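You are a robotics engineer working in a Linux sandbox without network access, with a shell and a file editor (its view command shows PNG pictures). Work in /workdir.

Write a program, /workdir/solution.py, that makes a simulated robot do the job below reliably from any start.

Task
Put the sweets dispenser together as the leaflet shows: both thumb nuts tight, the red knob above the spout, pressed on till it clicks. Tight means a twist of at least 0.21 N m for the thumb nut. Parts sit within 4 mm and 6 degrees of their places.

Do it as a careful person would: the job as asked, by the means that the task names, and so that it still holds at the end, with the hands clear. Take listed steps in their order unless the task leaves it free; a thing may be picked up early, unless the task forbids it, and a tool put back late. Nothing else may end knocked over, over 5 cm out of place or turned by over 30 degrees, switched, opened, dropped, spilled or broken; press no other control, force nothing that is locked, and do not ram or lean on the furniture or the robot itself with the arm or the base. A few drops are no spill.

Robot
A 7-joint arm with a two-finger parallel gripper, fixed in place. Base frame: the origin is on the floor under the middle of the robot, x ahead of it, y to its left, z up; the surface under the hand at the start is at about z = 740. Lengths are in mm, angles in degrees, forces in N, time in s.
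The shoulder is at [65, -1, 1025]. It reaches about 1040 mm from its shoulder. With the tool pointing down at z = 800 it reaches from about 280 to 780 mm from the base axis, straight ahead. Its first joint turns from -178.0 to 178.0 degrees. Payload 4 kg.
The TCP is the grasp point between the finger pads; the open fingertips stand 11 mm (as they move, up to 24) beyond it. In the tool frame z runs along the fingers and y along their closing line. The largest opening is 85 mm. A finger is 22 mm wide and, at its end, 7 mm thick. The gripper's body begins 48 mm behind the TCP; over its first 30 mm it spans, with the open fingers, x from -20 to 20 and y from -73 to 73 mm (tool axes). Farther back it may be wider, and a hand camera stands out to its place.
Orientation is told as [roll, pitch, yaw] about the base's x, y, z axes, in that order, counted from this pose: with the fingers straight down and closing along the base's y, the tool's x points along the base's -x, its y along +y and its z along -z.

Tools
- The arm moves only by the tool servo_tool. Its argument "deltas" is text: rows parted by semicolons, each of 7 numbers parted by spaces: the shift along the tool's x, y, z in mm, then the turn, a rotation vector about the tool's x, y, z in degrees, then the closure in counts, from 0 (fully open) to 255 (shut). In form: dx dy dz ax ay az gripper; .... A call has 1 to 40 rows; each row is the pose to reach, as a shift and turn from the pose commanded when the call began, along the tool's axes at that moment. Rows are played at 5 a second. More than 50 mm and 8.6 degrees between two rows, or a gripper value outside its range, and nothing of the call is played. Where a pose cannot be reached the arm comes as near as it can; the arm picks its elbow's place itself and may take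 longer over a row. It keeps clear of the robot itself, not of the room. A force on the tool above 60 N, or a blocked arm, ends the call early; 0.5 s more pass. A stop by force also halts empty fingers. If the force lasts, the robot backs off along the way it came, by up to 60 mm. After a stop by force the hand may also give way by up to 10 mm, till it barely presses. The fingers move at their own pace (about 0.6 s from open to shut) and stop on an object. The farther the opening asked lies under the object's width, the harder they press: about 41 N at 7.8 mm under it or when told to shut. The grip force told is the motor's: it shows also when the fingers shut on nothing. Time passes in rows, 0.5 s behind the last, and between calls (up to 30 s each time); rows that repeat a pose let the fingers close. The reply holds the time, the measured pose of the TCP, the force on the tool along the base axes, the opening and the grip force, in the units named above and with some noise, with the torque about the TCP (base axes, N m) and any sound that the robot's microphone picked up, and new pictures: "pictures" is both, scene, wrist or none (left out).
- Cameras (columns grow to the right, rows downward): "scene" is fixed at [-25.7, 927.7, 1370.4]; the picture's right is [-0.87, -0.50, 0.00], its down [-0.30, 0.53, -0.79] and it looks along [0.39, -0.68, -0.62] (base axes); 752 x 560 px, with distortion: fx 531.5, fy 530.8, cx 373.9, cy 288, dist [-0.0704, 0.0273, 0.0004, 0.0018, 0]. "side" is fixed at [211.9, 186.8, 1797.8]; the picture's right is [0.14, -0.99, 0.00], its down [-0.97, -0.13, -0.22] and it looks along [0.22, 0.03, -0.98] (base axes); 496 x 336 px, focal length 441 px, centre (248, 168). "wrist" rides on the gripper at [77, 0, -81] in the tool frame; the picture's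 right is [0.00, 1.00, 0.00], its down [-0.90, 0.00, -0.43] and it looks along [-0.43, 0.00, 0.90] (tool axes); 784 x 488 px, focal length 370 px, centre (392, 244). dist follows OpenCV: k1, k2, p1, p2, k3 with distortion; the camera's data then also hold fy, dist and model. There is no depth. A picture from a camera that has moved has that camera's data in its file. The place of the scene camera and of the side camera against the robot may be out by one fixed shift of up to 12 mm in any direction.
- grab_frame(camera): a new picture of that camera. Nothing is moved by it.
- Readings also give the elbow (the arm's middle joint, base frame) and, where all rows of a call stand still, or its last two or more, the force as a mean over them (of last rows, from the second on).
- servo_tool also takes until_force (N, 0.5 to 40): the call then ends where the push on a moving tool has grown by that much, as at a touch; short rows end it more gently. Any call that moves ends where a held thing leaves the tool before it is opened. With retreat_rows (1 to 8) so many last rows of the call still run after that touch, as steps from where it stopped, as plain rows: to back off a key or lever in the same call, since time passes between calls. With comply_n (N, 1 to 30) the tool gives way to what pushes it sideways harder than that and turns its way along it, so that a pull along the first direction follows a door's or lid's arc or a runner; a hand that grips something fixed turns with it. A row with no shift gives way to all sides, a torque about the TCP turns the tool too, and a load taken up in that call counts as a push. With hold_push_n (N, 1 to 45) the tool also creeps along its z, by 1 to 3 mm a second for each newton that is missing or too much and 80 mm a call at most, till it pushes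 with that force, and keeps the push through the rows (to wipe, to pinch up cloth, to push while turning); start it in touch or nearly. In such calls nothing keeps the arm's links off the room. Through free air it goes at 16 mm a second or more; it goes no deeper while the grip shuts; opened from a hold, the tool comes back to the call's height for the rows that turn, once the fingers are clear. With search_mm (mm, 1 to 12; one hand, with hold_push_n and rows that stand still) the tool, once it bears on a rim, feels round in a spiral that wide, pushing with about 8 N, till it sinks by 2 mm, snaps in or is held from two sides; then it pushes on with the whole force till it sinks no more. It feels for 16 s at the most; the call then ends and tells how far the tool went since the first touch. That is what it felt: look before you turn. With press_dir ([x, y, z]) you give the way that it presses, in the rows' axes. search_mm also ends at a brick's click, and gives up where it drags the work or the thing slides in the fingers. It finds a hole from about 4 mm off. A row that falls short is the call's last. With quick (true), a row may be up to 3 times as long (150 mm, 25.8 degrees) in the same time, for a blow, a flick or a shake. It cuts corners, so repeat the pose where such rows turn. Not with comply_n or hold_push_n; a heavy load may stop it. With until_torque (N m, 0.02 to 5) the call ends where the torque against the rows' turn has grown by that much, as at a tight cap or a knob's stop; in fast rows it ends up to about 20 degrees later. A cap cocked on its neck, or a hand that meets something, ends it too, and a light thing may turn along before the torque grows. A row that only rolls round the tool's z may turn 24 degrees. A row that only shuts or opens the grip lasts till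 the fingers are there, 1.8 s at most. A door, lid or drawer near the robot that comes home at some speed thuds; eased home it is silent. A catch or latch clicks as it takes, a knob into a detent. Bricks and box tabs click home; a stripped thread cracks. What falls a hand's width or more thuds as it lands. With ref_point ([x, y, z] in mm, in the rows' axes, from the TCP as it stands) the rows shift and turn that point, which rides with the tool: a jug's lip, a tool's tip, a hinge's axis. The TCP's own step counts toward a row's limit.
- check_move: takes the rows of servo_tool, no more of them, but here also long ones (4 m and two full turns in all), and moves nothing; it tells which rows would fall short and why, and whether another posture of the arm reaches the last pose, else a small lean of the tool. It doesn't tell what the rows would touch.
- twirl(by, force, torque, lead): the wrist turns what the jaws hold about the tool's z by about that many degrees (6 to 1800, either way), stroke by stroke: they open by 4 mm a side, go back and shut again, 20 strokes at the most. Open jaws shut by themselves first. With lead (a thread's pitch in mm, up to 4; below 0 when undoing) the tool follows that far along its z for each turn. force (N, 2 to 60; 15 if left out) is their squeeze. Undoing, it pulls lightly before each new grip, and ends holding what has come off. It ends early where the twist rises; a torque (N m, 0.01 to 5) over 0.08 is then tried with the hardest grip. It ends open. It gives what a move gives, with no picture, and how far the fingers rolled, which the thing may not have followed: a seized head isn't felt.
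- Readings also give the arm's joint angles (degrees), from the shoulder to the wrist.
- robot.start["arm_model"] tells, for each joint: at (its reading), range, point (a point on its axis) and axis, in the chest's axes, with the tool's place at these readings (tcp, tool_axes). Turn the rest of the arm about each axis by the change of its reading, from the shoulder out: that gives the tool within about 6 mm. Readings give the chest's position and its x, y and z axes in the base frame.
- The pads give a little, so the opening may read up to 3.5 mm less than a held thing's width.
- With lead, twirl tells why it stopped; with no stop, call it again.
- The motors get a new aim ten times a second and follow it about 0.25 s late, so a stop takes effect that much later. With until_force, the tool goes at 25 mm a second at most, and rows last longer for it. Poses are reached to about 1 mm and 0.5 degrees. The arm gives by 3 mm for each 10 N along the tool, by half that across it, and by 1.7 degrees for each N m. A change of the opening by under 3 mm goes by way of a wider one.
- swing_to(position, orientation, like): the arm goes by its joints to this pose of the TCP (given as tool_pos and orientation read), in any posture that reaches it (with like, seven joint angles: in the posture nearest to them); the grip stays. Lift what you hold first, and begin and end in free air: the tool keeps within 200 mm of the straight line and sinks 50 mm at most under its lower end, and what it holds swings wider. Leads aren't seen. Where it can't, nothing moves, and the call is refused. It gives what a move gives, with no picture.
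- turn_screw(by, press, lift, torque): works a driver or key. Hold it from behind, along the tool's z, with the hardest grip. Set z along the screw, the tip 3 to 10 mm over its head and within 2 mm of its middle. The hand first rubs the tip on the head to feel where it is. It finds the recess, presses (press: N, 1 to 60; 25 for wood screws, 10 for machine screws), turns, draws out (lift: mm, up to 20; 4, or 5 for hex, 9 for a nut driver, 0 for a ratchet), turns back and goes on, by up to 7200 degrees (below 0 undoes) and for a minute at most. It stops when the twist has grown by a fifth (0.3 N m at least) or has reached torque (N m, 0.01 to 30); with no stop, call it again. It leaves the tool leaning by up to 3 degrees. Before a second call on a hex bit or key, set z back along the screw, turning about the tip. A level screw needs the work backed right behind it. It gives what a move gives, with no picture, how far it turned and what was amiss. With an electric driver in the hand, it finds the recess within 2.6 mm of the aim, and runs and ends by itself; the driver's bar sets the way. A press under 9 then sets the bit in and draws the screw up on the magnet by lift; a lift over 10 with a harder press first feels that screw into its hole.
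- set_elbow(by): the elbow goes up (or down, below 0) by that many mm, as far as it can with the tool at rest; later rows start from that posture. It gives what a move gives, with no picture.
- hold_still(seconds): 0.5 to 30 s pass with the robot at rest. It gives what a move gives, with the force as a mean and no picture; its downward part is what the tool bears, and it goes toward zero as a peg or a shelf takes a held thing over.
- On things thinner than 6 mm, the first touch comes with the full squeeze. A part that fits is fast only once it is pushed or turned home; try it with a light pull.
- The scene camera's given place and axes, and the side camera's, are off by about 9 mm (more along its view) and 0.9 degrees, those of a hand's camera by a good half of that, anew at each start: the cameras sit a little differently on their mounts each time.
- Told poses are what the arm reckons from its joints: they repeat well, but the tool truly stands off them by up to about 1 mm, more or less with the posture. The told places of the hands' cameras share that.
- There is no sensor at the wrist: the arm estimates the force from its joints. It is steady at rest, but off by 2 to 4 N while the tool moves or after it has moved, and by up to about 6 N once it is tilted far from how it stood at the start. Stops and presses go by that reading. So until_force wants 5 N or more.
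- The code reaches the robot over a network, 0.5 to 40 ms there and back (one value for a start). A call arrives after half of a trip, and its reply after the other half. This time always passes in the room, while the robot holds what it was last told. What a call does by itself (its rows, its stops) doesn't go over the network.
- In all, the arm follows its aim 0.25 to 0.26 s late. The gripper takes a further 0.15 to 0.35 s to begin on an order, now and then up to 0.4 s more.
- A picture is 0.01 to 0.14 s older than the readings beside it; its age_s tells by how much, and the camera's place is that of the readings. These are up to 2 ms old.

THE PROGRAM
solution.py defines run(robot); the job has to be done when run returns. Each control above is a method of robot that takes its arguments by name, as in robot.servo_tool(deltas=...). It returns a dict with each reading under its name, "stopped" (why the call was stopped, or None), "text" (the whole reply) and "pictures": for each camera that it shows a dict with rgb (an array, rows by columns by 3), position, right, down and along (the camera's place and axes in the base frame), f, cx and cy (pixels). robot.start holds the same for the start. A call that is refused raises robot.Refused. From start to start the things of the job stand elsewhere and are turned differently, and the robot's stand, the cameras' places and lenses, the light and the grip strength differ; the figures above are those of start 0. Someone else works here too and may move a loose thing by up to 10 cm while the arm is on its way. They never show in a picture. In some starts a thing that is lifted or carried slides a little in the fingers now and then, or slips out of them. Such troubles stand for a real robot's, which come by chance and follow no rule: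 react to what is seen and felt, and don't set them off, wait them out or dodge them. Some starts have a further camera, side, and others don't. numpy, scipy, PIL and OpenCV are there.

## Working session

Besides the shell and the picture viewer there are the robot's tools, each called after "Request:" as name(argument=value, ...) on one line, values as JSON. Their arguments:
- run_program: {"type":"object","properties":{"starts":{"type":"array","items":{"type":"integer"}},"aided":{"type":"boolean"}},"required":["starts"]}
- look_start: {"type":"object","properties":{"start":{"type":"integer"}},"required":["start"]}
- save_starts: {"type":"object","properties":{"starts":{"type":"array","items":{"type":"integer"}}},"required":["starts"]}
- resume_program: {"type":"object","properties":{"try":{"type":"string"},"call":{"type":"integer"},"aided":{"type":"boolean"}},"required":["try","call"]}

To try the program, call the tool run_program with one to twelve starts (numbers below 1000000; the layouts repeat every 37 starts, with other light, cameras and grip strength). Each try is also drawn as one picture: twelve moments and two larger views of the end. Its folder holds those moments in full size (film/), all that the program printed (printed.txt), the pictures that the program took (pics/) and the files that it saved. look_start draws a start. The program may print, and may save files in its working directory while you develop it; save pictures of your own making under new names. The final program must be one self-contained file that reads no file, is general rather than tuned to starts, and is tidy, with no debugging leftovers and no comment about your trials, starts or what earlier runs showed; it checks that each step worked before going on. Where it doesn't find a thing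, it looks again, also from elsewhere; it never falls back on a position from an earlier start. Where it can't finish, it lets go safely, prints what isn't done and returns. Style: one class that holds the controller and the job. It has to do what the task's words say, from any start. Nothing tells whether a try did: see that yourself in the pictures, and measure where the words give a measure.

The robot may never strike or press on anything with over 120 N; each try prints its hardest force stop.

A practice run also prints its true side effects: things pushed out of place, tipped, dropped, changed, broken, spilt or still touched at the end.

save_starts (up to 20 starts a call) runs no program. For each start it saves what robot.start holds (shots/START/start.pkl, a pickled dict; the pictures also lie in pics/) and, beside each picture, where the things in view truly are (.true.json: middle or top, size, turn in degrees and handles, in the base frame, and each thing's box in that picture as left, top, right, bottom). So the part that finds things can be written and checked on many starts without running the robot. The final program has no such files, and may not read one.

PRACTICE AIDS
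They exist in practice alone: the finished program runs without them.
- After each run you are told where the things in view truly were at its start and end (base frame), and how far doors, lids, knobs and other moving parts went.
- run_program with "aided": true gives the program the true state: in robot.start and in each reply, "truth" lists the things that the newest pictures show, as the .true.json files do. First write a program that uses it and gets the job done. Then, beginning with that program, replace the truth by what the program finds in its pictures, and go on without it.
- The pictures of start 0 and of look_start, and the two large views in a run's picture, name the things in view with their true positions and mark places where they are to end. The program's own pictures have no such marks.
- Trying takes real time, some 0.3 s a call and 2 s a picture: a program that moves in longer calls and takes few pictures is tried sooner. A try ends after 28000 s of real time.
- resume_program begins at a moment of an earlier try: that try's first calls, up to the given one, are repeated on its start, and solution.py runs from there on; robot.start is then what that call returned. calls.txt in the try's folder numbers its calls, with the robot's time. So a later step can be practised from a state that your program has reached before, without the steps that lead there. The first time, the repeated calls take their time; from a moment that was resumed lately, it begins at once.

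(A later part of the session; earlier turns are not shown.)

View /workdir/dev/m.png

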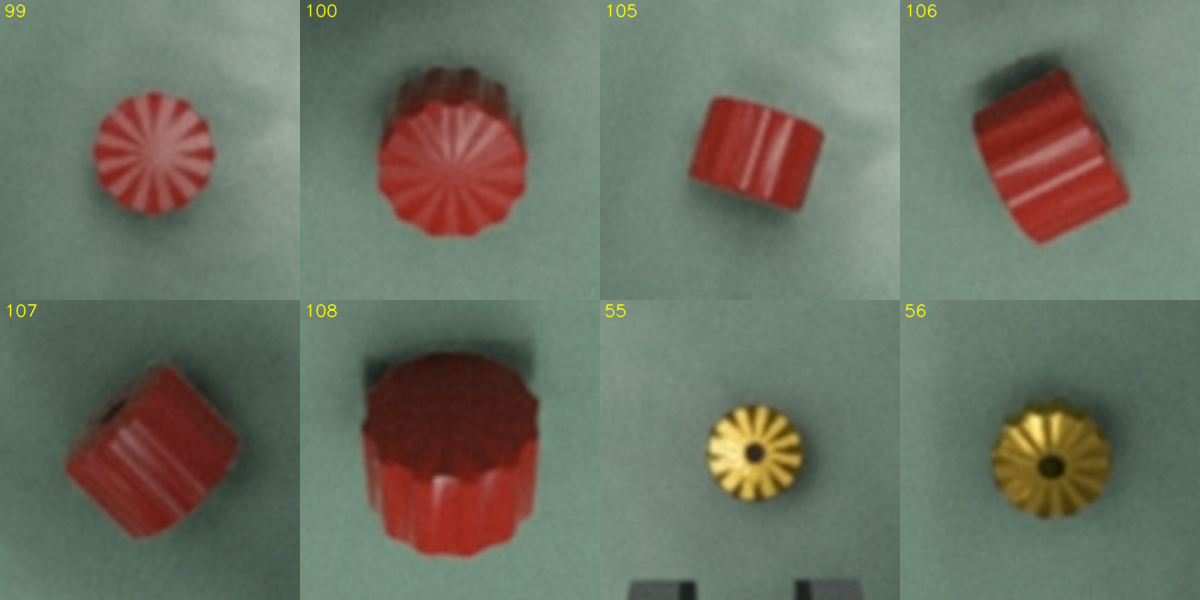

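```bash
cd /workdir; ls; ls dev dev/src; wc -l dev/src/*.py; cat dev/src/p1.py dev/src/p1b.py
```

```text
dev
pics
runs
shots
solution.py
start0
dev:
a.png
b0.png
b1.png
b2.png
base.py
build.py
core.py
crop.py
e1.py
e2.py
e3.py
e4.py
e5.py
g1.py
g2.py
g3.py
g4.py
g5.py
g6.pkl
g6.py
g7.py
geo.py
harness.py
js.py
kin.py
lay.py
ld.py
m.png
m1.png
m1.py
m10.py
m11.py
m2.py
m3.py
m4.py
m5.py
m6.py
m7.py
m8.py
m9.py
mont.py
mount9.npy
o1.txt
o2.txt
ortho.py
reach.py
sheet.py
sheet0.png
sheet12.png
sheet24.png
sheet36.png
src
src_ctx2
src_ctx3
stat.py
t.py
t10.py
t11.py
t2.py
t3.py
t4.py
t5.py
t6.py
t7.py
t8.py
t9.py
tri.py
v1.py
vis.py

dev/src:
p1.py
p1b.py
p2.py
p3.py
p4.py
p4b.py
p5.py
p6.py
  312 dev/src/p1.py
   80 dev/src/p1b.py
  148 dev/src/p2.py
  272 dev/src/p3.py
   84 dev/src/p4.py
  148 dev/src/p4b.py
  189 dev/src/p5.py
  127 dev/src/p6.py
 1360 total
"""Put the sweets dispenser together with a 7-joint arm and its wrist camera.

Every part has a model of convex solids.  The models' edges are fitted to the
pictures to find the parts, on the table and in the fingers; their solids keep
the hand clear of things.  Lengths are in mm and angles in degrees; a pose is a
4 x 4 matrix.
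"""
import math
from functools import lru_cache
from itertools import product
from types import SimpleNamespace as Record

import cv2
import numpy as np
from numpy.linalg import inv, norm
from scipy.spatial import ConvexHull
from scipy.spatial.transform import Rotation

X, Y, Z = np.eye(3)
DOWN = np.diag([-1.0, 1.0, -1.0])       # the tool's axes at orientation [0, 0, 0]
TABLE = 740.0
REACH = 1300                            # how far from the base the table is charted
OPEN = 85.2                             # the largest opening of the fingers
STROKE = 33.0                           # how far the hand can roll either way beside the hopper
TIGHT = 0.33                            # the twist in N m to which the nuts are tightened
WIDE = (12, 8, 6, 4, 3, 2, 2)           # how far edges are looked for, in pixels, round by round
NARROW = (6, 4, 3, 2, 2)
CAMERA = np.array([[0, -0.9031, -0.4295, 77],   # the wrist camera's pose in the tool frame
                   [1, 0, 0, 0], [0, -0.4295, 0.9031, -81], [0, 0, 0, 1]])


# ---------------------------------------------------------------- poses

def rot(vector):
    return Rotation.from_rotvec(vector, degrees=True).as_matrix()


def rotvec(matrix):
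    return Rotation.from_matrix(matrix).as_rotvec(degrees=True)


def unit(vectors):
    return vectors / np.maximum(norm(vectors, axis=-1, keepdims=True), 1e-12)


def wrap(angle, period=360):
    return (angle + period / 2) % period - period / 2


def pose(place=(0, 0, 0), axes=np.eye(3)):
    matrix = np.eye(4)
    matrix[:3, :3], matrix[:3, 3] = axes, place
    return matrix


def turn(vector):
    return pose(axes=rot(vector))


def shifted(frame, shift, vector=(0, 0, 0)):
    """The pose moved, and turned about its own origin, along the outer axes."""
    return pose(frame[:3, 3] + shift, rot(vector) @ frame[:3, :3])


def apply(frame, points):
    return np.asarray(points, float) @ frame[:3, :3].T + frame[:3, 3]


def apart(a, b):
    """The distance and the angle between two poses."""
    return norm(a[:3, 3] - b[:3, 3]), norm(rotvec(a[:3, :3].T @ b[:3, :3]))


def between(a, b, step=40.0, angle=7.0):
    """Evenly spaced poses on the straight way from a to b, without a."""
    shift, vector = b[:3, 3] - a[:3, 3], rotvec(b[:3, :3] @ a[:3, :3].T)
    count = max(1, math.ceil(max(norm(shift) / step, norm(vector) / angle)))
    return [shifted(a, shift * i / count, vector * i / count) for i in range(1, count + 1)]


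def bearing(vector):
    return math.degrees(math.atan2(vector[1], vector[0]))


def slant(vector):
    """The angle between a unit vector and the upward vertical."""
    return math.degrees(math.acos(max(-1, min(1, vector[2]))))


def lean_and_yaw(tool):
    """Split the tool's orientation into a yaw with the fingers down, followed by a lean."""
    axis = np.cross(-Z, tool[:3, 2])
    lean = unit(axis) * math.degrees(math.atan2(norm(axis), -tool[2, 2]))
    return lean, bearing((rot(-lean) @ tool[:3, :3] @ DOWN)[:, 0])


# ---------------------------------------------------------------- solids

def box(x0, x1, y0, y1, z0, z1):
    return np.array(list(product((x0, x1), (y0, y1), (z0, z1))), float)


def level(outline, height, axis=2):
    return np.insert(np.array(outline, float), axis, height, axis=1)


def prism(outline, low, high, axis=2):
    return np.vstack([level(outline, low, axis), level(outline, high, axis)])


def circle(radius, x=0.0, corners=24):
    angles = np.arange(corners) * 2 * np.pi / corners
    return np.c_[x + radius * np.cos(angles), radius * np.sin(angles)]


def rectangle(x, y):
    return np.array([[-x, -y], [x, -y], [x, y], [-x, y]], float)


def rounded(x, y, radius):
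    arc = circle(radius)[:7] + [x - radius, y - radius]
    return np.vstack([arc, arc[::-1] * [-1, 1], -arc, arc[::-1] * [1, -1]])


def mirrored(*solids, axis=0):
    return [s * np.where(np.arange(3) == axis, sign, 1) for s in solids for sign in (1, -1)]


def walls(x, y, thickness, low, high):
    return (mirrored(box(x - thickness, x, -y, y, low, high))
            + mirrored(box(-x, x, y - thickness, y, low, high), axis=1))


def body(solids):
    """The face planes of convex solids, and where each solid's planes begin."""
    planes = [np.unique(ConvexHull(s).equations.round(5), axis=0) for s in solids]
    return np.vstack(planes), np.cumsum([0] + [len(p) for p in planes[:-1]])


def outside(solid_body, points):
    """How far the points lie outside the body at least; below zero they are inside."""
    planes, first = solid_body
    return np.maximum.reduceat(points @ planes[:, :3].T + planes[:, 3], first, axis=1).min(1)


def hidden(solid_body, points, eye):
    """Which points the body hides from the eye."""
    planes, first = solid_body
    a, b = points @ planes[:, :3].T + planes[:, 3], planes[:, :3] @ eye + planes[:, 3]
    cut = a / np.where(np.abs(a - b) < 1e-9, 1e-9, a - b)
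    enter = np.maximum.reduceat(np.where(a > 0, np.where(b > 0, 2, cut), 0), first, axis=1)
    leave = np.minimum.reduceat(np.where((a <= 0) & (b > 0), cut, 1), first, axis=1)
    return (enter < leave).any(1)


def dotted(a, b, gap, *more):
    """Rows of a point and the direction along the line from a to b, each followed by more."""
    count = max(1, round(norm(b - a) / gap))
    return [np.r_[(a + (b - a) * (i + 0.5) / count, unit(b - a)) + more] for i in range(count)]


def edge_rows(solids, gap):
    """Points along the solids' edges, with the direction and the two faces' normals."""
    rows = []
    for solid in solids:
        hull = ConvexHull(solid)
        for face, side in product(range(len(hull.simplices)), range(3)):
            other = hull.neighbors[face, side]
            normals = hull.equations[face, :3], hull.equations[other, :3]
            if other > face and normals[0] @ normals[1] < 0.9999:
                rows += dotted(*solid[np.delete(hull.simplices[face], side)], gap, *normals)
    return np.array(rows)


def shape(solids, lines=(), plain=(), clear=(), bulk=None, gap=2.5):
    """A model: solids with edges, drawn lines, solids without edges and see-through solids.

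    The hand keeps clear of all these solids or, if it is given, of the bulk.
    """
    opaque, whole = body([*solids, *plain]), bulk or [*solids, *plain, *clear]
    rows = edge_rows(solids, gap)
    rows = rows[np.sort(np.unique(rows[:, :3].round(1), axis=0, return_index=True)[1])]
    points, along, left, right = np.split(rows, 4, axis=1)
    angles = (np.arange(24)[:, None, None] + 0.37) * np.pi / 12
    ring = np.cos(angles) * left + np.sin(angles) * np.cross(along, left)
    free = np.array([outside(opaque, points + 0.2 * ray) > 1e-3 for ray in ring])
    smooth = (left * right).sum(1) > 0.93       # such an edge shows only as an outline
    rows = np.c_[points, along, unit((ring * free[..., None]).sum(0)),
                 rows[:, 6:] * smooth[:, None]]
    rows = list(rows[free.any(0) & (smooth | (np.abs(free.sum(0) - 12) > 1))])
    for line in lines:
        for a, b in zip(line, np.roll(line, 1, 0)):
            rows += dotted(a, b, gap, Z, np.zeros(6))
    points, along, out, left, right = np.split(np.array(rows), 5, axis=1)
    rim = np.vstack([edge_rows(whole, 3 * gap)[:, :3], *whole])
    rim = rim[np.unique((rim / 3).round(), axis=0, return_index=True)[1]]
    middle = (rim.min(0) + rim.max(0)) / 2
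    return Record(points=points, along=along, out=out, left=left, right=right, opaque=opaque,
                  solids=[*solids, *plain], whole=body(whole), rim=rim, middle=middle,
                  radius=norm(rim - middle, axis=1).max())


def room(shape_a, pose_a, shape_b, pose_b):
    """How much room there is between two posed shapes at least."""
    frame = inv(pose_b) @ pose_a
    rough = outside(shape_b.whole, apply(frame, [shape_a.middle]))[0] - shape_a.radius
    if rough > 60:
        return rough
    return min(outside(shape_b.whole, apply(frame, shape_a.rim)).min(),
               outside(shape_a.whole, apply(inv(frame), shape_b.rim)).min())


# ---------------------------------------------------------------- the hand and the things

def fingertip(opening):
    """How far the fingertips stand beyond the TCP."""
    return math.sqrt(57.5 ** 2 - (37 - (OPEN - opening) / 2) ** 2) - 33.5


@lru_cache(maxsize=None)
def hand_shape(opening):
    """The gripper with its camera and the wrist, in the tool frame."""
    y, tip, share = opening / 2, fingertip(opening), opening / OPEN
    knuckle = -64 - 24 * share
    pad = box(-11, 11, y, y + 7.5, tip - 38, tip)
    back = box(-8, 8, y + 7, y + 14.5, tip - 38, tip - 4)
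    finger = np.vstack([box(-12, 12, y + 6, y + 16, tip - 40, tip - 32),
                        box(-14, 14, y + 16, y + 31, tip - 58, tip - 46)])
    links = np.vstack([box(-19.5, 19.5, y + 18, y + 31, tip - 58, tip - 45),
                       box(-19.5, 19.5, 7, 63 + 10 * share, knuckle - 7, knuckle + 7),
                       box(-19.5, 19.5, 7, 37, -95, -70)])
    mounts = [box(62, 102, -20, 20, -115, -75), box(30, 85, -47, 47, -160, -110),
              box(-62, -30, -18, 18, -125, -81)]
    wrist = [prism(circle(38, corners=12), -140, -78), prism(circle(49, corners=12), -360, -140)]
    return shape(mirrored(pad, axis=1), plain=mirrored(back, finger, links, axis=1),
                 clear=mounts + wrist, gap=4)


def stand_shape():
    """Origin on the table under the pocket, x along the posts, the spout towards -y."""
    return shape([box(-40, 40, -40, 40, 10.2, 70), *walls(40, 40, 8.5, 70, 78.9),
                  *[w - 98 * Y for w in walls(49.9, 30.4, 3.3, 10.2, 15.7)],
                  *mirrored(prism(circle(7.9, 97), 10.2, 123.3),
                            prism(circle(2.9, 97), 123.3, 134.2))],
                 lines=[level(rectangle(20, 20), 70), level(rectangle(113.2, 86.8) - [0, 43.8], 10.2)],
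                 plain=[box(-115, 115, -132.5, 44.5, 0, 10.2), box(-22, 22, -71, -38, 38, 60)])


def dish_shape():
    return shape([prism(rounded(44.7, 25.2, 9.2), 2.7, 21.2)],
                 lines=[level(rounded(43.5, 24, 8), 21.2)], plain=[box(-40, 40, -21, 21, 0, 3)],
                 bulk=[*walls(45, 25.5, 2, 0, 21.2), box(-45, 45, -25.5, 25.5, 0, 2.5)])


def housing_shape():
    """The slots for the wheel's shaft are in the walls at +y and -y."""
    side = prism([[25, 0], [29, 0], [29, 53], [27, 53], [25, 49.8]], -29, 29, 1)
    cheek = prism([[4.5, 0], [25, 0], [25, 53], [7.8, 53], [4.5, 46.7]], 25, 29, 1)
    sill = box(-5.5, 5.5, 25, 29, 0, 25.5)
    return shape(mirrored(side, *mirrored(cheek, axis=1)) + mirrored(sill, axis=1), gap=2)


def wheel_shape():
    """Origin amid the paddles, one of them upright, the long end of the shaft towards -y."""
    half = np.array([[21, -20.5], [21, 20.5], [18, 23.5], [-18, 23.5]])
    blade = prism(np.vstack([half, -half]), -1.55, 1.55)
    shaft = np.vstack([prism(circle(4), -50.2, 33, 1), prism(circle(2.5), -52.2, -50.2, 1)])
    return shape([blade @ rot(angle * Y) for angle in (30, 90, 150)] + [shaft], gap=1.5)


def hopper_shape():
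    return shape(walls(29, 29, 3, 0, 12)
                 + mirrored(box(29, 109.9, -20, 20, 0, 4.8), box(43, 52, -12, 12, 40, 45)),
                 lines=[*mirrored(level(circle(3.75, 97, 16), 4.8)),
                        level(rectangle(54.8, 28.7), 114), level(rectangle(52.5, 26.4), 114)],
                 clear=[box(-55, 55, -29, 29, 12, 39), *walls(55, 29, 2.5, 39, 114.6)])


def baffle_shape():
    roof = prism([[-20, 0], [20, 0], [20, 2.6], [0, 16], [-20, 2.6]], -24.5, 24.5, 1)
    return shape([roof, box(-50.5, 50.5, -5, 5, 0, 6), prism(circle(3.7), 5, 39.5),
                  box(-6.6, 6.6, -11.6, 11.6, 38.5, 59.7)], gap=2)


def lid_shape():
    return shape([box(-56.7, 56.7, -30.6, 30.6, 9, 11.7), *walls(41, 7.2, 3.5, 11.7, 27.9)],
                 plain=[box(-51, 51, -25, 25, 0, 9)], gap=2)


def nut_shape():
    return shape([prism(circle(13), 3.3, 14.8)], lines=[level(circle(3.1, corners=12), 14.8)],
                 plain=[prism(circle(10, corners=12), 0, 3.3)])


def knob_shape():
    """The bore opens at z = 0."""
    return shape([prism(circle(16.4), 0.2, 23.4)])


def ticket_shape():
    return shape([box(-35, 35, -1.55, 1.55, 0, 50)], gap=1.5)


def rest_shape():
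    return shape(mirrored(box(-30, 30, 2.5, 18, 0, 16), axis=1), gap=1.5)


def easel_shape():
    """The leaflet leans back towards +y."""
    board = prism([[-96.5, 0], [-94, 0], [96.5, 262], [96.5, 265]], -210, 210, 0)
    base = box(-210, 210, -96.5, 96.5, 0, 2)
    return shape([board], plain=[base], bulk=[np.vstack([board, base])], gap=8)


def pinch(centre, axis, width, opening, depths, cost=0):
    """Grips from all round whose pads close along the axis, the tips so deep beyond the centre."""
    grips = []
    for side, lean, depth in product((1, -1), range(0, 360, 15), depths):
        ahead = rot(lean * axis) @ (-X if axis[2] else -Z)
        tool = pose(centre + ahead * (depth - fingertip(width)),
                    np.c_[np.cross(side * axis, ahead), side * axis, ahead])
        grips.append(Record(tool=tool, width=width, opening=opening,
                            cost=cost + 4 * (depths[0] - depth)))
    return grips


def resting_poses(model, turns):
    """The different ways in which a model can lie on the table, the steadiest first."""
    planes = np.unique(ConvexHull(model.rim).equations.round(4), axis=0)
    centre = np.average([s.mean(0) for s in model.solids], 0,
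                        [ConvexHull(s).volume for s in model.solids])
    heights = -(planes @ [*centre, 1])
    found = []
    for height, plane in sorted(zip(heights, planes), key=lambda pair: pair[0]):
        up = -plane[:3]
        if ((planes @ [*(centre - height * up), 1]).max() < 0.05
                and all(f[2, :3] @ spin[:3, :3] @ up < 0.96 for f in found for spin in turns)):
            side = unit(np.cross(Y if abs(up[1]) < 0.9 else Z, up))
            found.append(pose((TABLE - plane[3]) * Z, np.array([side, np.cross(up, side), up])))
    return found


def mismatch(thing, a, b):
    """The distance and the angle between two poses of a thing, as far as its shape tells."""
    middle = pose(thing.shape.middle)
    return min((apart(a @ spin @ middle, b @ middle) for spin in thing.turns), key=lambda gap: gap[1])


def catalogue():
    """The things, the parts among them in the leaflet's order.

    turns leave a thing's shape as it is; seat is a part's place in the stand's frame, way_in the
    length of its last straight way there, and base the thing that receives it.
    """
    def thing(name, model, colour, turns=180 * Z, seat=np.eye(4), way_in=0, base='stand', grips=()):
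        grips = [g for g in grips
                 if all(room(hand_shape(g.opening), g.tool @ pose(-back * Z), model, np.eye(4)) > 1.5
                        for back in (0, 15, 40))]
        turns = [turn(i * turns) for i in range(round(360 / norm(turns)))]
        rests = resting_poses(model, turns)
        usual = rests[0] if name == 'wheel' else pose(TABLE * Z)
        return name, Record(name=name, shape=model, colour=colour, turns=turns, seat=seat,
                            way_in=way_in, base=base, grips=grips, rests=rests, usual=usual,
                            pose=None, fell=False, fast=len(turns) < 12, done=False)

    nut_grips = pinch(9.5 * Z, Y, 27.5, 46, (4.5, 1, -2))
    return dict([
        thing('stand', stand_shape(), 'any', 360 * Z),
        thing('leaflet', easel_shape(), 'any', 360 * Z),
        thing('rest', rest_shape(), 'any'),
        thing('dish', dish_shape(), 'any', seat=pose([0, -98, 10.2]), way_in=6,
              grips=pinch([0, -24.5, 15], Y, 2, 22, (7, 3, -1))
              + pinch([44, 0, 15], X, 2, 22, (7, 3, -1), 40) + pinch(12 * Z, Y, 51, 70, (6, 0), 60)),
        thing('housing', housing_shape(), 'any', seat=pose(70 * Z), way_in=9,
              grips=pinch(36 * Z, X, 58, 78, (12, 4)) + pinch(36 * Z, Y, 58, 78, (12, 4), 10)),
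        thing('wheel', wheel_shape(), 'blue', 60 * Y, pose(99.5 * Z), 45, 'housing',
              pinch(16 * Z, X, 3, 11, (4.5, 2, 0))),
        thing('hopper', hopper_shape(), 'red', seat=pose(123.3 * Z), way_in=12,
              grips=pinch(100 * Z, Y, 58, 80, (15, 8))
              + pinch([53.7, 0, 104], X, 2.5, 24, (16, 8, 0), 60)),
        thing('left nut', nut_shape(), 'yellow', 30 * Z, pose([-97, 0, 128.1]), 7, grips=nut_grips),
        thing('right nut', nut_shape(), 'yellow', 30 * Z, pose([97, 0, 128.1], rot(180 * Z)), 7,
              grips=nut_grips),
        thing('knob', knob_shape(), 'red', 30 * Z, pose([0, -35, 99.5], rot(90 * X)), 19, 'wheel',
              pinch(13 * Z, Y, 33, 52, (9, 5, 1))),
        thing('baffle', baffle_shape(), 'yellow', seat=pose(168.3 * Z), way_in=71, base='hopper',
              grips=pinch(50 * Z, X, 13.4, 34, (10, 5, 0)) + pinch(50 * Z, Y, 23.8, 40, (10, 5, 0), 30)
              + pinch(8 * Z, Y, 49, 68, (5, 0), 80)),
        thing('lid', lid_shape(), 'red', seat=pose(230.3 * Z), way_in=9, base='hopper',
              grips=pinch(21 * Z, Y, 14.6, 36, (7, 3, -1)) + pinch(10 * Z, Y, 61.5, 80, (8, 3), 80)),
        thing('ticket', ticket_shape(), 'any', seat=pose(242.3 * Z), way_in=17, base='lid',
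              grips=pinch(38 * Z, Y, 3, 26, (11, 6, 0)))])
```

```bash
cd /workdir; cat dev/src/p2.py dev/src/p3.py
```

```text
# ---------------------------------------------------------------- pictures

def project(view, points):
    seen = apply(inv(view.camera), points)
    return seen[..., :2] / np.maximum(seen[..., 2:], 1) * view.focal + view.centre


def sample(image, pixels):
    """The image's values at the pixels; zero outside the image."""
    grid = pixels.reshape(len(pixels), -1, 2).astype(np.float32)
    values = cv2.remap(image, grid, None, cv2.INTER_LINEAR)
    return values.reshape(pixels.shape[:-1] + image.shape[2:])


def visible(view, model, frame, screens=(), border=6):
    """The indices of the model's edge points that the view shows; screens are (shape, pose)."""
    eye = view.camera[:3, 3]
    own_eye, points = apply(inv(frame), eye), apply(frame, model.points)
    rays, pixels = unit(own_eye - model.points), project(view, points)
    shown = ((rays * model.left).sum(1) * (rays * model.right).sum(1) <= 0)
    shown &= np.abs((rays * model.along).sum(1)) < 0.95
    shown &= (points - eye) @ view.camera[:3, 2] > 20
    shown &= ((pixels > border) & (pixels < np.array(view.image.shape[1::-1]) - border)).all(1)
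    index = np.flatnonzero(shown)
    for other, place in [(model, frame), *screens]:
        points = apply(inv(place) @ frame, model.points[index] + 0.4 * model.out[index])
        index = index[~hidden(other.opaque, points, apply(inv(place), eye))]
    return index


def match(view, points, along, reach):
    """Look for an edge within reach pixels across each edge point.

    Gives the offsets in pixels, their weights, and how each offset changes as its point moves.
    """
    pixels = project(view, points)
    tangent = unit(project(view, points + 0.1 * along) - pixels)
    normal = tangent[:, ::-1] * [1, -1]
    steps = np.arange(-reach - 1.5, reach + 1.6, 0.5)
    track = pixels[:, None] + steps[:, None] * normal[:, None]
    profile = sum(sample(view.image, track + k * tangent[:, None]) for k in (-1.5, 0, 1.5)) / 3
    slope, steps = norm(profile[:, 2:] - profile[:, :-2], axis=2), steps[2:-2]
    before, here, after = slope[:, :-2], slope[:, 1:-1], slope[:, 2:]
    merit = ((here >= before) & (here > after)) * np.minimum(here, 30)
    merit *= np.exp(-0.5 * (steps / (0.6 * reach)) ** 2)
    best = np.arange(len(points)), merit.argmax(1)
    a, b, c = before[best], here[best], after[best]
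    weight = np.clip((b - 3) / 12, 0, 1) * (merit[best] > 0)
    offset = np.where(weight > 0, steps[best[1]] + (a - c) / np.minimum(a - 2 * b + c, -1e-6) / 4, 0)
    seen, normal = apply(inv(view.camera), points), normal * view.focal
    change = np.c_[normal, -(normal * seen[:, :2]).sum(1) / seen[:, 2]] / seen[:, 2:]
    return offset, weight, change @ view.camera[:3, :3].T


def robust_step(rows, offsets, weights, scale, spread, done):
    """The least-squares step that outliers do not sway; spread and done describe the prior."""
    step = np.zeros(len(spread))
    for _ in range(5):
        weighted = rows.T * weights / (1 + ((offsets - rows @ step) / scale) ** 2) / (2 * scale) ** 2
        step = np.linalg.solve(weighted @ rows + np.diag(spread ** -2.0),
                               weighted @ offsets - done / spread ** 2)
    return step



def silhouette(view, model, frame, grow=4):
    """Where the model covers the picture, grown by some pixels."""
    mask = np.zeros(view.image.shape[:2], np.uint8)
    for solid in model.solids:
        pixels = project(view, apply(frame, solid)).clip(-9000, 9000).round().astype(np.int32)
        cv2.fillConvexPoly(mask, cv2.convexHull(pixels), 1)
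    return cv2.dilate(mask, np.ones((2 * grow + 1, 2 * grow + 1), np.uint8)) > 0


def colours(image):
    """How much each pixel is red, yellow, blue, the table top's green, or any other thing."""
    logs = np.log(cv2.GaussianBlur(image, (0, 0), 0.8) + 25)
    tint = logs[..., ::2] - logs[..., 1:2]      # red and blue against green
    bright = logs[..., 1] > math.log(95)
    greenest = bright & (tint[..., 0] < np.percentile(tint[bright][:, 0], 10))
    tint -= np.median(tint[greenest], axis=0)
    grey = np.float32([0.16, 0.08])             # as seen from the table's tint
    pale, off = [tint @ axis / (grey @ grey) for axis in (grey, grey[::-1] * [1, -1])]
    slope = np.hypot(*[cv2.Sobel(logs.mean(2), cv2.CV_32F, *axis) for axis in ((1, 0), (0, 1))]) / 8
    count, patches = cv2.connectedComponents(np.uint8((pale < 0.75) & (np.abs(off) < 0.45)
                                                      & (slope < 0.025)), connectivity=4)
    sure = np.bincount(patches[bright & (pale < 0.25)], minlength=count)
    top = np.uint8((sure > np.maximum(150, 0.15 * np.bincount(patches.ravel())))[patches] & (patches > 0))
    maps = {'any': 1 - cv2.dilate(top, np.ones((3, 3), np.uint8)), 'green': top * (pale < 0.35)}
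    hue = np.degrees(np.arctan2(tint[..., 1] - grey[1], tint[..., 0] - grey[0]))
    for name, middle, width in (('red', -26, 36), ('yellow', -84, 22), ('blue', 135, 30)):
        maps[name] = (norm(tint - grey, axis=2) - 0.12) * 8 * (np.abs(hue - middle) < width)
    return {name: np.float32(values.clip(0, 1)) for name, values in maps.items()}


def from_above(view, image, height, cell):
    """The image laid out on a level plane; rows go along x, columns along y, from -REACH on."""
    grid = np.array([[0, cell, -REACH], [cell, 0, -REACH], [0, 0, height], [0, 0, 1]])
    lens = np.vstack([np.c_[np.diag(view.focal), view.centre], Z])
    return cv2.warpPerspective(image, lens @ inv(view.camera)[:3] @ grid, (int(2 * REACH / cell),) * 2,
                               flags=cv2.INTER_NEAREST | cv2.WARP_INVERSE_MAP)


def footprint(model, axes, cell):
    """A pattern that counts the cells under the model for it, and those round them against it."""
    margin, half = max(2, round(model.radius / 8 / cell)), math.ceil(model.radius / cell)
    mask = np.zeros((2 * (half + margin) + 1,) * 2, np.uint8)
    for solid in model.solids:
        corners = (solid - model.middle) @ axes[1::-1].T / cell + half + margin
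        cv2.fillConvexPoly(mask, cv2.convexHull(np.int32(corners * 16)), 1, shift=4)
    mask = cv2.morphologyEx(mask, cv2.MORPH_CLOSE, np.ones((3, 3), np.uint8))
    cv2.fillPoly(mask, cv2.findContours(mask, cv2.RETR_EXTERNAL, cv2.CHAIN_APPROX_SIMPLE)[0], 1)
    ring = cv2.dilate(mask, np.ones((2 * margin + 1,) * 2, np.uint8)) - mask
    return np.float32(mask / mask.sum() - ring / ring.sum())


def outline_height(model, frame):
    """The height at which the posed model's outline, seen from above, is widest."""
    rim = apply(frame, model.rim)
    spans = norm(rim[:, :2] - rim[:, :2].mean(0), axis=1)
    return rim[spans > spans.max() - 1.5, 2].max()


def footprint_matches(chart, cell, model, rest):
    """Scores and poses at which the footprint of a model that rests so suits the chart."""
    left, top, width, height = cv2.boundingRect(np.uint8(chart > 0.2))
    for yaw in range(0, 360, 10) if width else []:
        frame = turn(yaw * Z) @ rest
        scores = cv2.filter2D(chart[top:top + height, left:left + width], -1,
                              footprint(model, frame[:3, :3], cell), borderType=cv2.BORDER_CONSTANT)
        for _ in range(3):
            _, score, _, spot = cv2.minMaxLoc(scores)
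            cv2.circle(scores, spot, int(model.radius / cell), -1, -1)
            place = np.array([spot[1] + top, spot[0] + left]) * cell - REACH
            yield score, shifted(frame, np.r_[place - apply(frame, model.middle)[:2], 0])


def distinct(thing, matches, count):
    """The best of the scored poses that are not nearly the same as a better one."""
    kept = []
    for score, frame in sorted(matches, key=lambda entry: -entry[0]):
        if score < 0.2 or len(kept) == count:
            break
        if not any(shift < thing.shape.radius / 2 and angle < 35
                   for shift, angle in (mismatch(thing, frame, other) for _, other in kept)):
            kept.append((score, frame))
    return kept

class Assembler:
    """The controller of the arm and the job that it does."""

    def __init__(self, robot):
        self.robot = robot
        self.closure = 0
        self.sounds = ''
        self.bias = np.zeros(3)     # what the camera's told place adds to the tool's told place
        self.note(robot.start)
        model, chest = robot.start['arm_model'], np.array(robot.start['chest axes']).T
        self.limits = np.array(model['range'])
        self.home = Record(joints=np.array(model['at']), tool=self.tool,
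                           axes=unit(np.array(model['axis']) @ chest.T),
                           points=np.array(model['point']) @ chest.T + robot.start['chest position'])
        points = self.home.points
        self.shoulder = np.r_[points[0, :2], points[1, 2]]
        self.upper_arm, self.forearm = norm(points[3] - points[1]), norm(points[5] - points[3])
        self.hand_length = norm(self.tool[:3, 3] - points[5])
        self.mount = np.eye(4)      # the wrist camera's true pose in its told frame
        self.things = catalogue()
        self.table = np.zeros((260, 260), np.uint8)     # the cells of 10 mm seen to be table top
        self.edges = np.zeros((0, 3))                   # the lines round these cells
        self.walls = np.zeros((0, 3))                   # those that the arm must stay within
        self.held = None            # the thing in the fingers
        self.hold = None            # its pose in the tool frame
        self.grip = Record(width=OPEN)
        self.least = 0.0            # the opening under which the fingers are empty

    # ------------------------------------------------------------ kinematics

    def forward(self, joints):
        """For rows of joint angles: the tool's places and axes, the joints' axes and places."""
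        count = len(joints)
        axes, shift = np.tile(np.eye(3), (count, 1, 1)), np.zeros((count, 3))
        hinges, places = np.zeros((2, count, 7, 3))
        for i, (axis, point) in enumerate(zip(self.home.axes, self.home.points)):
            hinges[:, i], places[:, i] = axes @ axis, axes @ point + shift
            axes = axes @ rot((joints[:, i, None] - self.home.joints[i]) * axis)
            shift = places[:, i] - axes @ point
        return axes @ self.home.tool[:3, 3] + shift, axes @ self.home.tool[:3, :3], hinges, places

    def stretch(self, tool):
        """The vector from the shoulder to the wrist."""
        return tool[:3, 3] - self.hand_length * tool[:3, 2] - self.shoulder

    def posture(self, tool):
        """The cost and the joint angles of the best posture for a tool pose; inf if it has none."""
        a, b, stretch = self.upper_arm, self.forearm, self.stretch(tool)
        length = norm(stretch)
        if not 245 < length < a + b - 4:
            return math.inf, None
        swivels = np.array([0, -20, 20, -40, 40, -60, 60])
        ahead, swivel = stretch / length, np.radians(swivels)[:, None]
        up, rise = unit(Z - ahead * ahead[2]), math.acos((a * a + length ** 2 - b * b) / (2 * a * length))
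        upper = math.cos(rise) * ahead + math.sin(rise) * (np.cos(swivel) * up
                                                           + np.sin(swivel) * np.cross(ahead, up))
        fore = (stretch - a * upper) / b
        hinge = unit(np.cross(upper, fore))

        def euler(m):
            angles = np.degrees(np.c_[np.arctan2(m[:, 1, 2], m[:, 0, 2]),
                                      np.arccos(np.clip(m[:, 2, 2], -1, 1)),
                                      np.arctan2(m[:, 2, 1], -m[:, 2, 0])])
            return angles, angles * [1, -1, 1] + [180, 0, 180]

        shoulder = euler(np.stack([np.cross(hinge, upper), hinge, upper], 2))
        wrist = euler(np.stack([np.cross(hinge, fore), hinge, fore], 1) @ tool[:3, :3] @ rot(180 * Z))
        elbow = np.degrees(np.arccos((upper * fore).sum(1)))
        joints = wrap(np.vstack([np.c_[s * [1, 1, -1], elbow, w * [-1, 1, -1]]
                                 for s in shoulder for w in wrist]))
        for _ in range(5):
            place, axes, hinges, places = self.forward(joints)
            error = np.c_[(tool[:3, 3] - place) / 300,
                          np.radians(rotvec(tool[:3, :3] @ axes.transpose(0, 2, 1)))]
            rates = np.concatenate([np.cross(hinges, place[:, None] - places) / 300, hinges], 2)
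            damped = rates.transpose(0, 2, 1) @ rates + 1e-4 * np.eye(6)
            joints = wrap(joints + np.degrees(rates @ np.linalg.solve(damped, error[..., None]))[..., 0])
        play = np.minimum(joints - self.limits[:, 0], self.limits[:, 1] - joints)
        cost = (np.tile(np.abs(swivels), 4) + (np.maximum(0, 25 - play) ** 2).sum(1) / 10
                + 0.3 * np.abs(joints[:, 4]) + 0.2 * np.abs(joints[:, 2]) + 0.05 * np.abs(joints[:, 6]))
        cost[(play.min(1) < 4) | (norm(error, axis=1) > 0.01)
             | (self.wall_room(places[:, 3]) < 110)] = math.inf
        return cost.min(), joints[cost.argmin()]

    def within_reach(self, tool, longest):
        """The pose, moved level towards or away from the shoulder as far as the arm needs."""
        stretch = self.stretch(tool)
        span = [math.sqrt(max(length ** 2 - stretch[2] ** 2, 200 ** 2)) for length in (260, longest)]
        flat = stretch * [1, 1, 0]
        return shifted(tool, unit(flat) * np.clip(norm(flat), *span) - flat)

    # ------------------------------------------------------------ plain moves

    def note(self, reply):
        self.reply = reply
        self.sounds += str(reply.pop('heard', ''))
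        axes = Rotation.from_euler('xyz', reply['orientation'], degrees=True).as_matrix()
        self.tool = pose(reply['tool_pos'] + self.bias, axes @ DOWN)
        self.joints = np.array(reply['joint angles'], float)
        self.opening = float(np.clip(reply['gripper_width'], 0, OPEN))
        return reply

    def rows(self, poses, closures=None):
        steps = [inv(self.tool) @ p for p in poses]
        return '; '.join('%.2f %.2f %.2f %.3f %.3f %.3f %d' % (*s[:3, 3], *rotvec(s[:3, :3]), c)
                         for s, c in zip(steps, closures or [self.closure] * len(poses)))

    def play(self, poses, closures=None, **options):
        """Play one call's rows; True if it ran to its end."""
        reply = self.note(self.robot.servo_tool(deltas=self.rows(poses, closures), **options))
        if self.held and ('left the tool' in reply['text'] or self.opening < self.least):
            thing, self.held = self.held, None
            thing.pose, thing.fell = self.tool @ self.hold, True
            raise RuntimeError('the %s slipped out of the fingers' % thing.name)
        return not reply['stopped'] and 'out of reach' not in reply['text']

    def follow(self, path):
        """Go through the poses in free air; True if the last one was reached."""
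        poses = [p for a, b in zip([self.tool, *path], path) for p in between(a, b)]
        for first in range(0, len(poses), 18):
            part = poses[first:first + 18]
            if not self.play(between(self.tool, part[0]) + part[1:] + part[-1:]):
                return False
        return True

    def move(self, tool, exact=False):
        """Go straight to the pose; with exact, take out what error is left."""
        done = self.follow([tool])
        for _ in range(3 * (done and exact)):
            shift, angle = apart(self.tool, tool)
            if shift < 0.2 and angle < 0.12:
                break
            self.play([tool] * 2)
        return done

    def feel(self, tool, force=7, step=2.0):
        """Go slowly towards the pose till something is touched; True if nothing was."""
        while True:
            poses = between(self.tool, tool, step, 2)
            if not self.play(poses[:40], until_force=force):
                return False
            if len(poses) <= 40:
                return True

    def fingers(self, opening):
        self.closure = round(255 * (1 - min(opening, OPEN) / OPEN))
        self.play([self.tool] * 3)

    # ------------------------------------------------------------ moves that keep clear

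    def hand(self, opening=None):
        return hand_shape(round(self.opening if opening is None else opening))

    def placed(self, *but):
        """The things whose poses are known, without the held one and those named."""
        return [t for t in self.things.values()
                if t.pose is not None and all(t is not other for other in (self.held, *but))]

    def wall_room(self, points):
        return -(points[:, :2] @ self.walls[:, :2].T + self.walls[:, 2]).max(1, initial=-math.inf)

    def off_table(self, spot):
        return (self.edges @ [*spot[:2], 1]).max()

    def room_for(self, model, frame, things):
        """The room between a posed model and the table, what lies beyond it, and the things."""
        rim = apply(frame, model.rim)
        return min(rim[:, 2].min() - TABLE, self.wall_room(rim).min(),
                   *(room(model, frame, t.shape, t.pose) for t in things))

    def room_at(self, tool):
        """The room that the hand and what it holds have at a tool pose."""
        movers = [(self.hand(), tool)]
        if self.held:
            movers.append((self.held.shape, tool @ self.hold))
        return min(self.room_for(model, frame, self.placed()) for model, frame in movers)

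    def attainable(self, tool):
        """Whether the arm can hold a pose at ease, with plenty of room round the hand."""
        return self.posture(tool)[0] < 90 and self.room_at(tool) > 35

    def route(self, goal, joints, height):
        """A way up to the height, round the base, and down to the goal."""
        ends = []
        for tool, wrist in ((self.tool, self.joints[6]), (goal, joints[6])):
            (lean, yaw), side = lean_and_yaw(tool), bearing(tool[:3, 3] - self.shoulder)
            ends.append(np.r_[side, norm((tool[:3, 3] - self.shoulder)[:2]), max(height, tool[2, 3]),
                              wrist + wrap(yaw - side - 180 - wrist), rot(-side * Z) @ lean])
        a, b = ends
        span = np.abs(b - a) * [max(a[1], b[1]) / 57, 1, 1, 5, 5, 5, 5]
        level_way = np.linspace(a, b, 2 + int(norm(span) / 35))
        rise, fall = [np.linspace(end, np.r_[end[:2], tool[2, 3], end[3:]],
                                  1 + math.ceil((end[2] - tool[2, 3]) / 35))[1:]
                      for end, tool in ((a, self.tool), (b, goal))]
        longest = max(715, norm(self.stretch(self.tool)), norm(self.stretch(goal)))
        path = []
        for side, radius, z, spin, *lean in [*rise[::-1], *level_way, *fall][1:-1]:
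            axes = rot(side * Z) @ rot(lean) @ rot((spin + 180) * Z) @ DOWN
            place = self.shoulder * [1, 1, 0] + rot(side * Z) @ [radius, 0, z]
            path.append(self.within_reach(pose(place, axes), longest))
        return path + [goal]

    def clear(self, path, margin):
        """Whether the path keeps the margin; less will do near ends that have less room."""
        ends = [(tool, self.room_at(tool)) for tool in (self.tool, path[-1])]
        for tool in path:
            need = min(margin, *(gap - 3 + 0.15 * apart(tool, end)[0] for end, gap in ends))
            if self.room_at(tool) < need:
                return False
        return True

    def cruising_height(self, goal):
        """A height that clears the loose things, wherever someone may have put them."""
        if norm((goal - self.tool)[:2, 3]) < 50:
            return TABLE
        tops = [apply(t.pose, t.shape.rim)[:, 2].max() for t in self.placed() if t.grips and not t.done]
        hang = apply(self.hold, self.held.shape.rim)[:, 2].max() if self.held else 0
        return max(tops, default=TABLE) + 15 + max(hang, 25)

    def playable(self, path):
        """Whether the arm, choosing its elbow's place itself, gets along the path."""
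        thinned = path[::-math.ceil(len(path) / 40)][::-1]
        return 'would fall short' not in self.robot.check_move(deltas=self.rows(thinned))

    def travel(self, goal, onward=()):
        """Go to the goal without touching anything, in a posture that also reaches onward."""
        cost, joints = self.posture(goal)
        if cost == math.inf:
            raise RuntimeError('a pose is out of reach')
        for _ in range(3):
            heights = np.arange(self.cruising_height(goal), 1300, 25)
            routes = (self.route(goal, joints, height) for height in heights)
            path = next((p for p in routes if self.clear(p, 30)), None)
            if not (path and self.playable(path + list(onward))):
                path = self.swing_above(goal)
            if self.follow(path):
                return
            if self.reply['stopped']:
                raise RuntimeError('the move was stopped: %s' % self.reply['stopped'])
        raise RuntimeError('the arm does not get to a pose')

    def swing_above(self, goal):
        """Change the arm's posture high over the things; gives the way down to the goal."""
        for height in np.arange(950, 1350, 40):
            up, over = [self.within_reach(shifted(tool, max(0, height - tool[2, 3]) * Z), 700)
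                        for tool in (self.tool, goal)]
            (_, first), (cost, last) = self.posture(up), self.posture(over)
            if cost == math.inf or not self.clear(between(self.tool, up), 20):
                continue
            if self.way_free(self.joints, last, 40) or self.way_free(first, last, 70):
                self.move(up)
                if self.way_free(self.joints, last, 40) and self.swing(over, last):
                    return between(over, goal)
        raise RuntimeError('there is no free way for the arm')

    def way_free(self, first, last, margin):
        """Whether the hand keeps the margin while the joints go evenly from first to last."""
        if first is None:
            return False
        places, axes, _, _ = self.forward(np.linspace(first, last, 25))
        return all(self.room_at(pose(p, a)) > margin for p, a in zip(places, axes))

    def swing(self, tool, joints):
        angles = Rotation.from_matrix(tool[:3, :3] @ DOWN).as_euler('xyz', degrees=True)
        try:
            reply = self.robot.swing_to(position=tool[:3, 3].tolist(), orientation=angles.tolist(),
                                        like=joints.tolist())
        except self.robot.Refused:
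            return False
        return not self.note(reply)['stopped']
```

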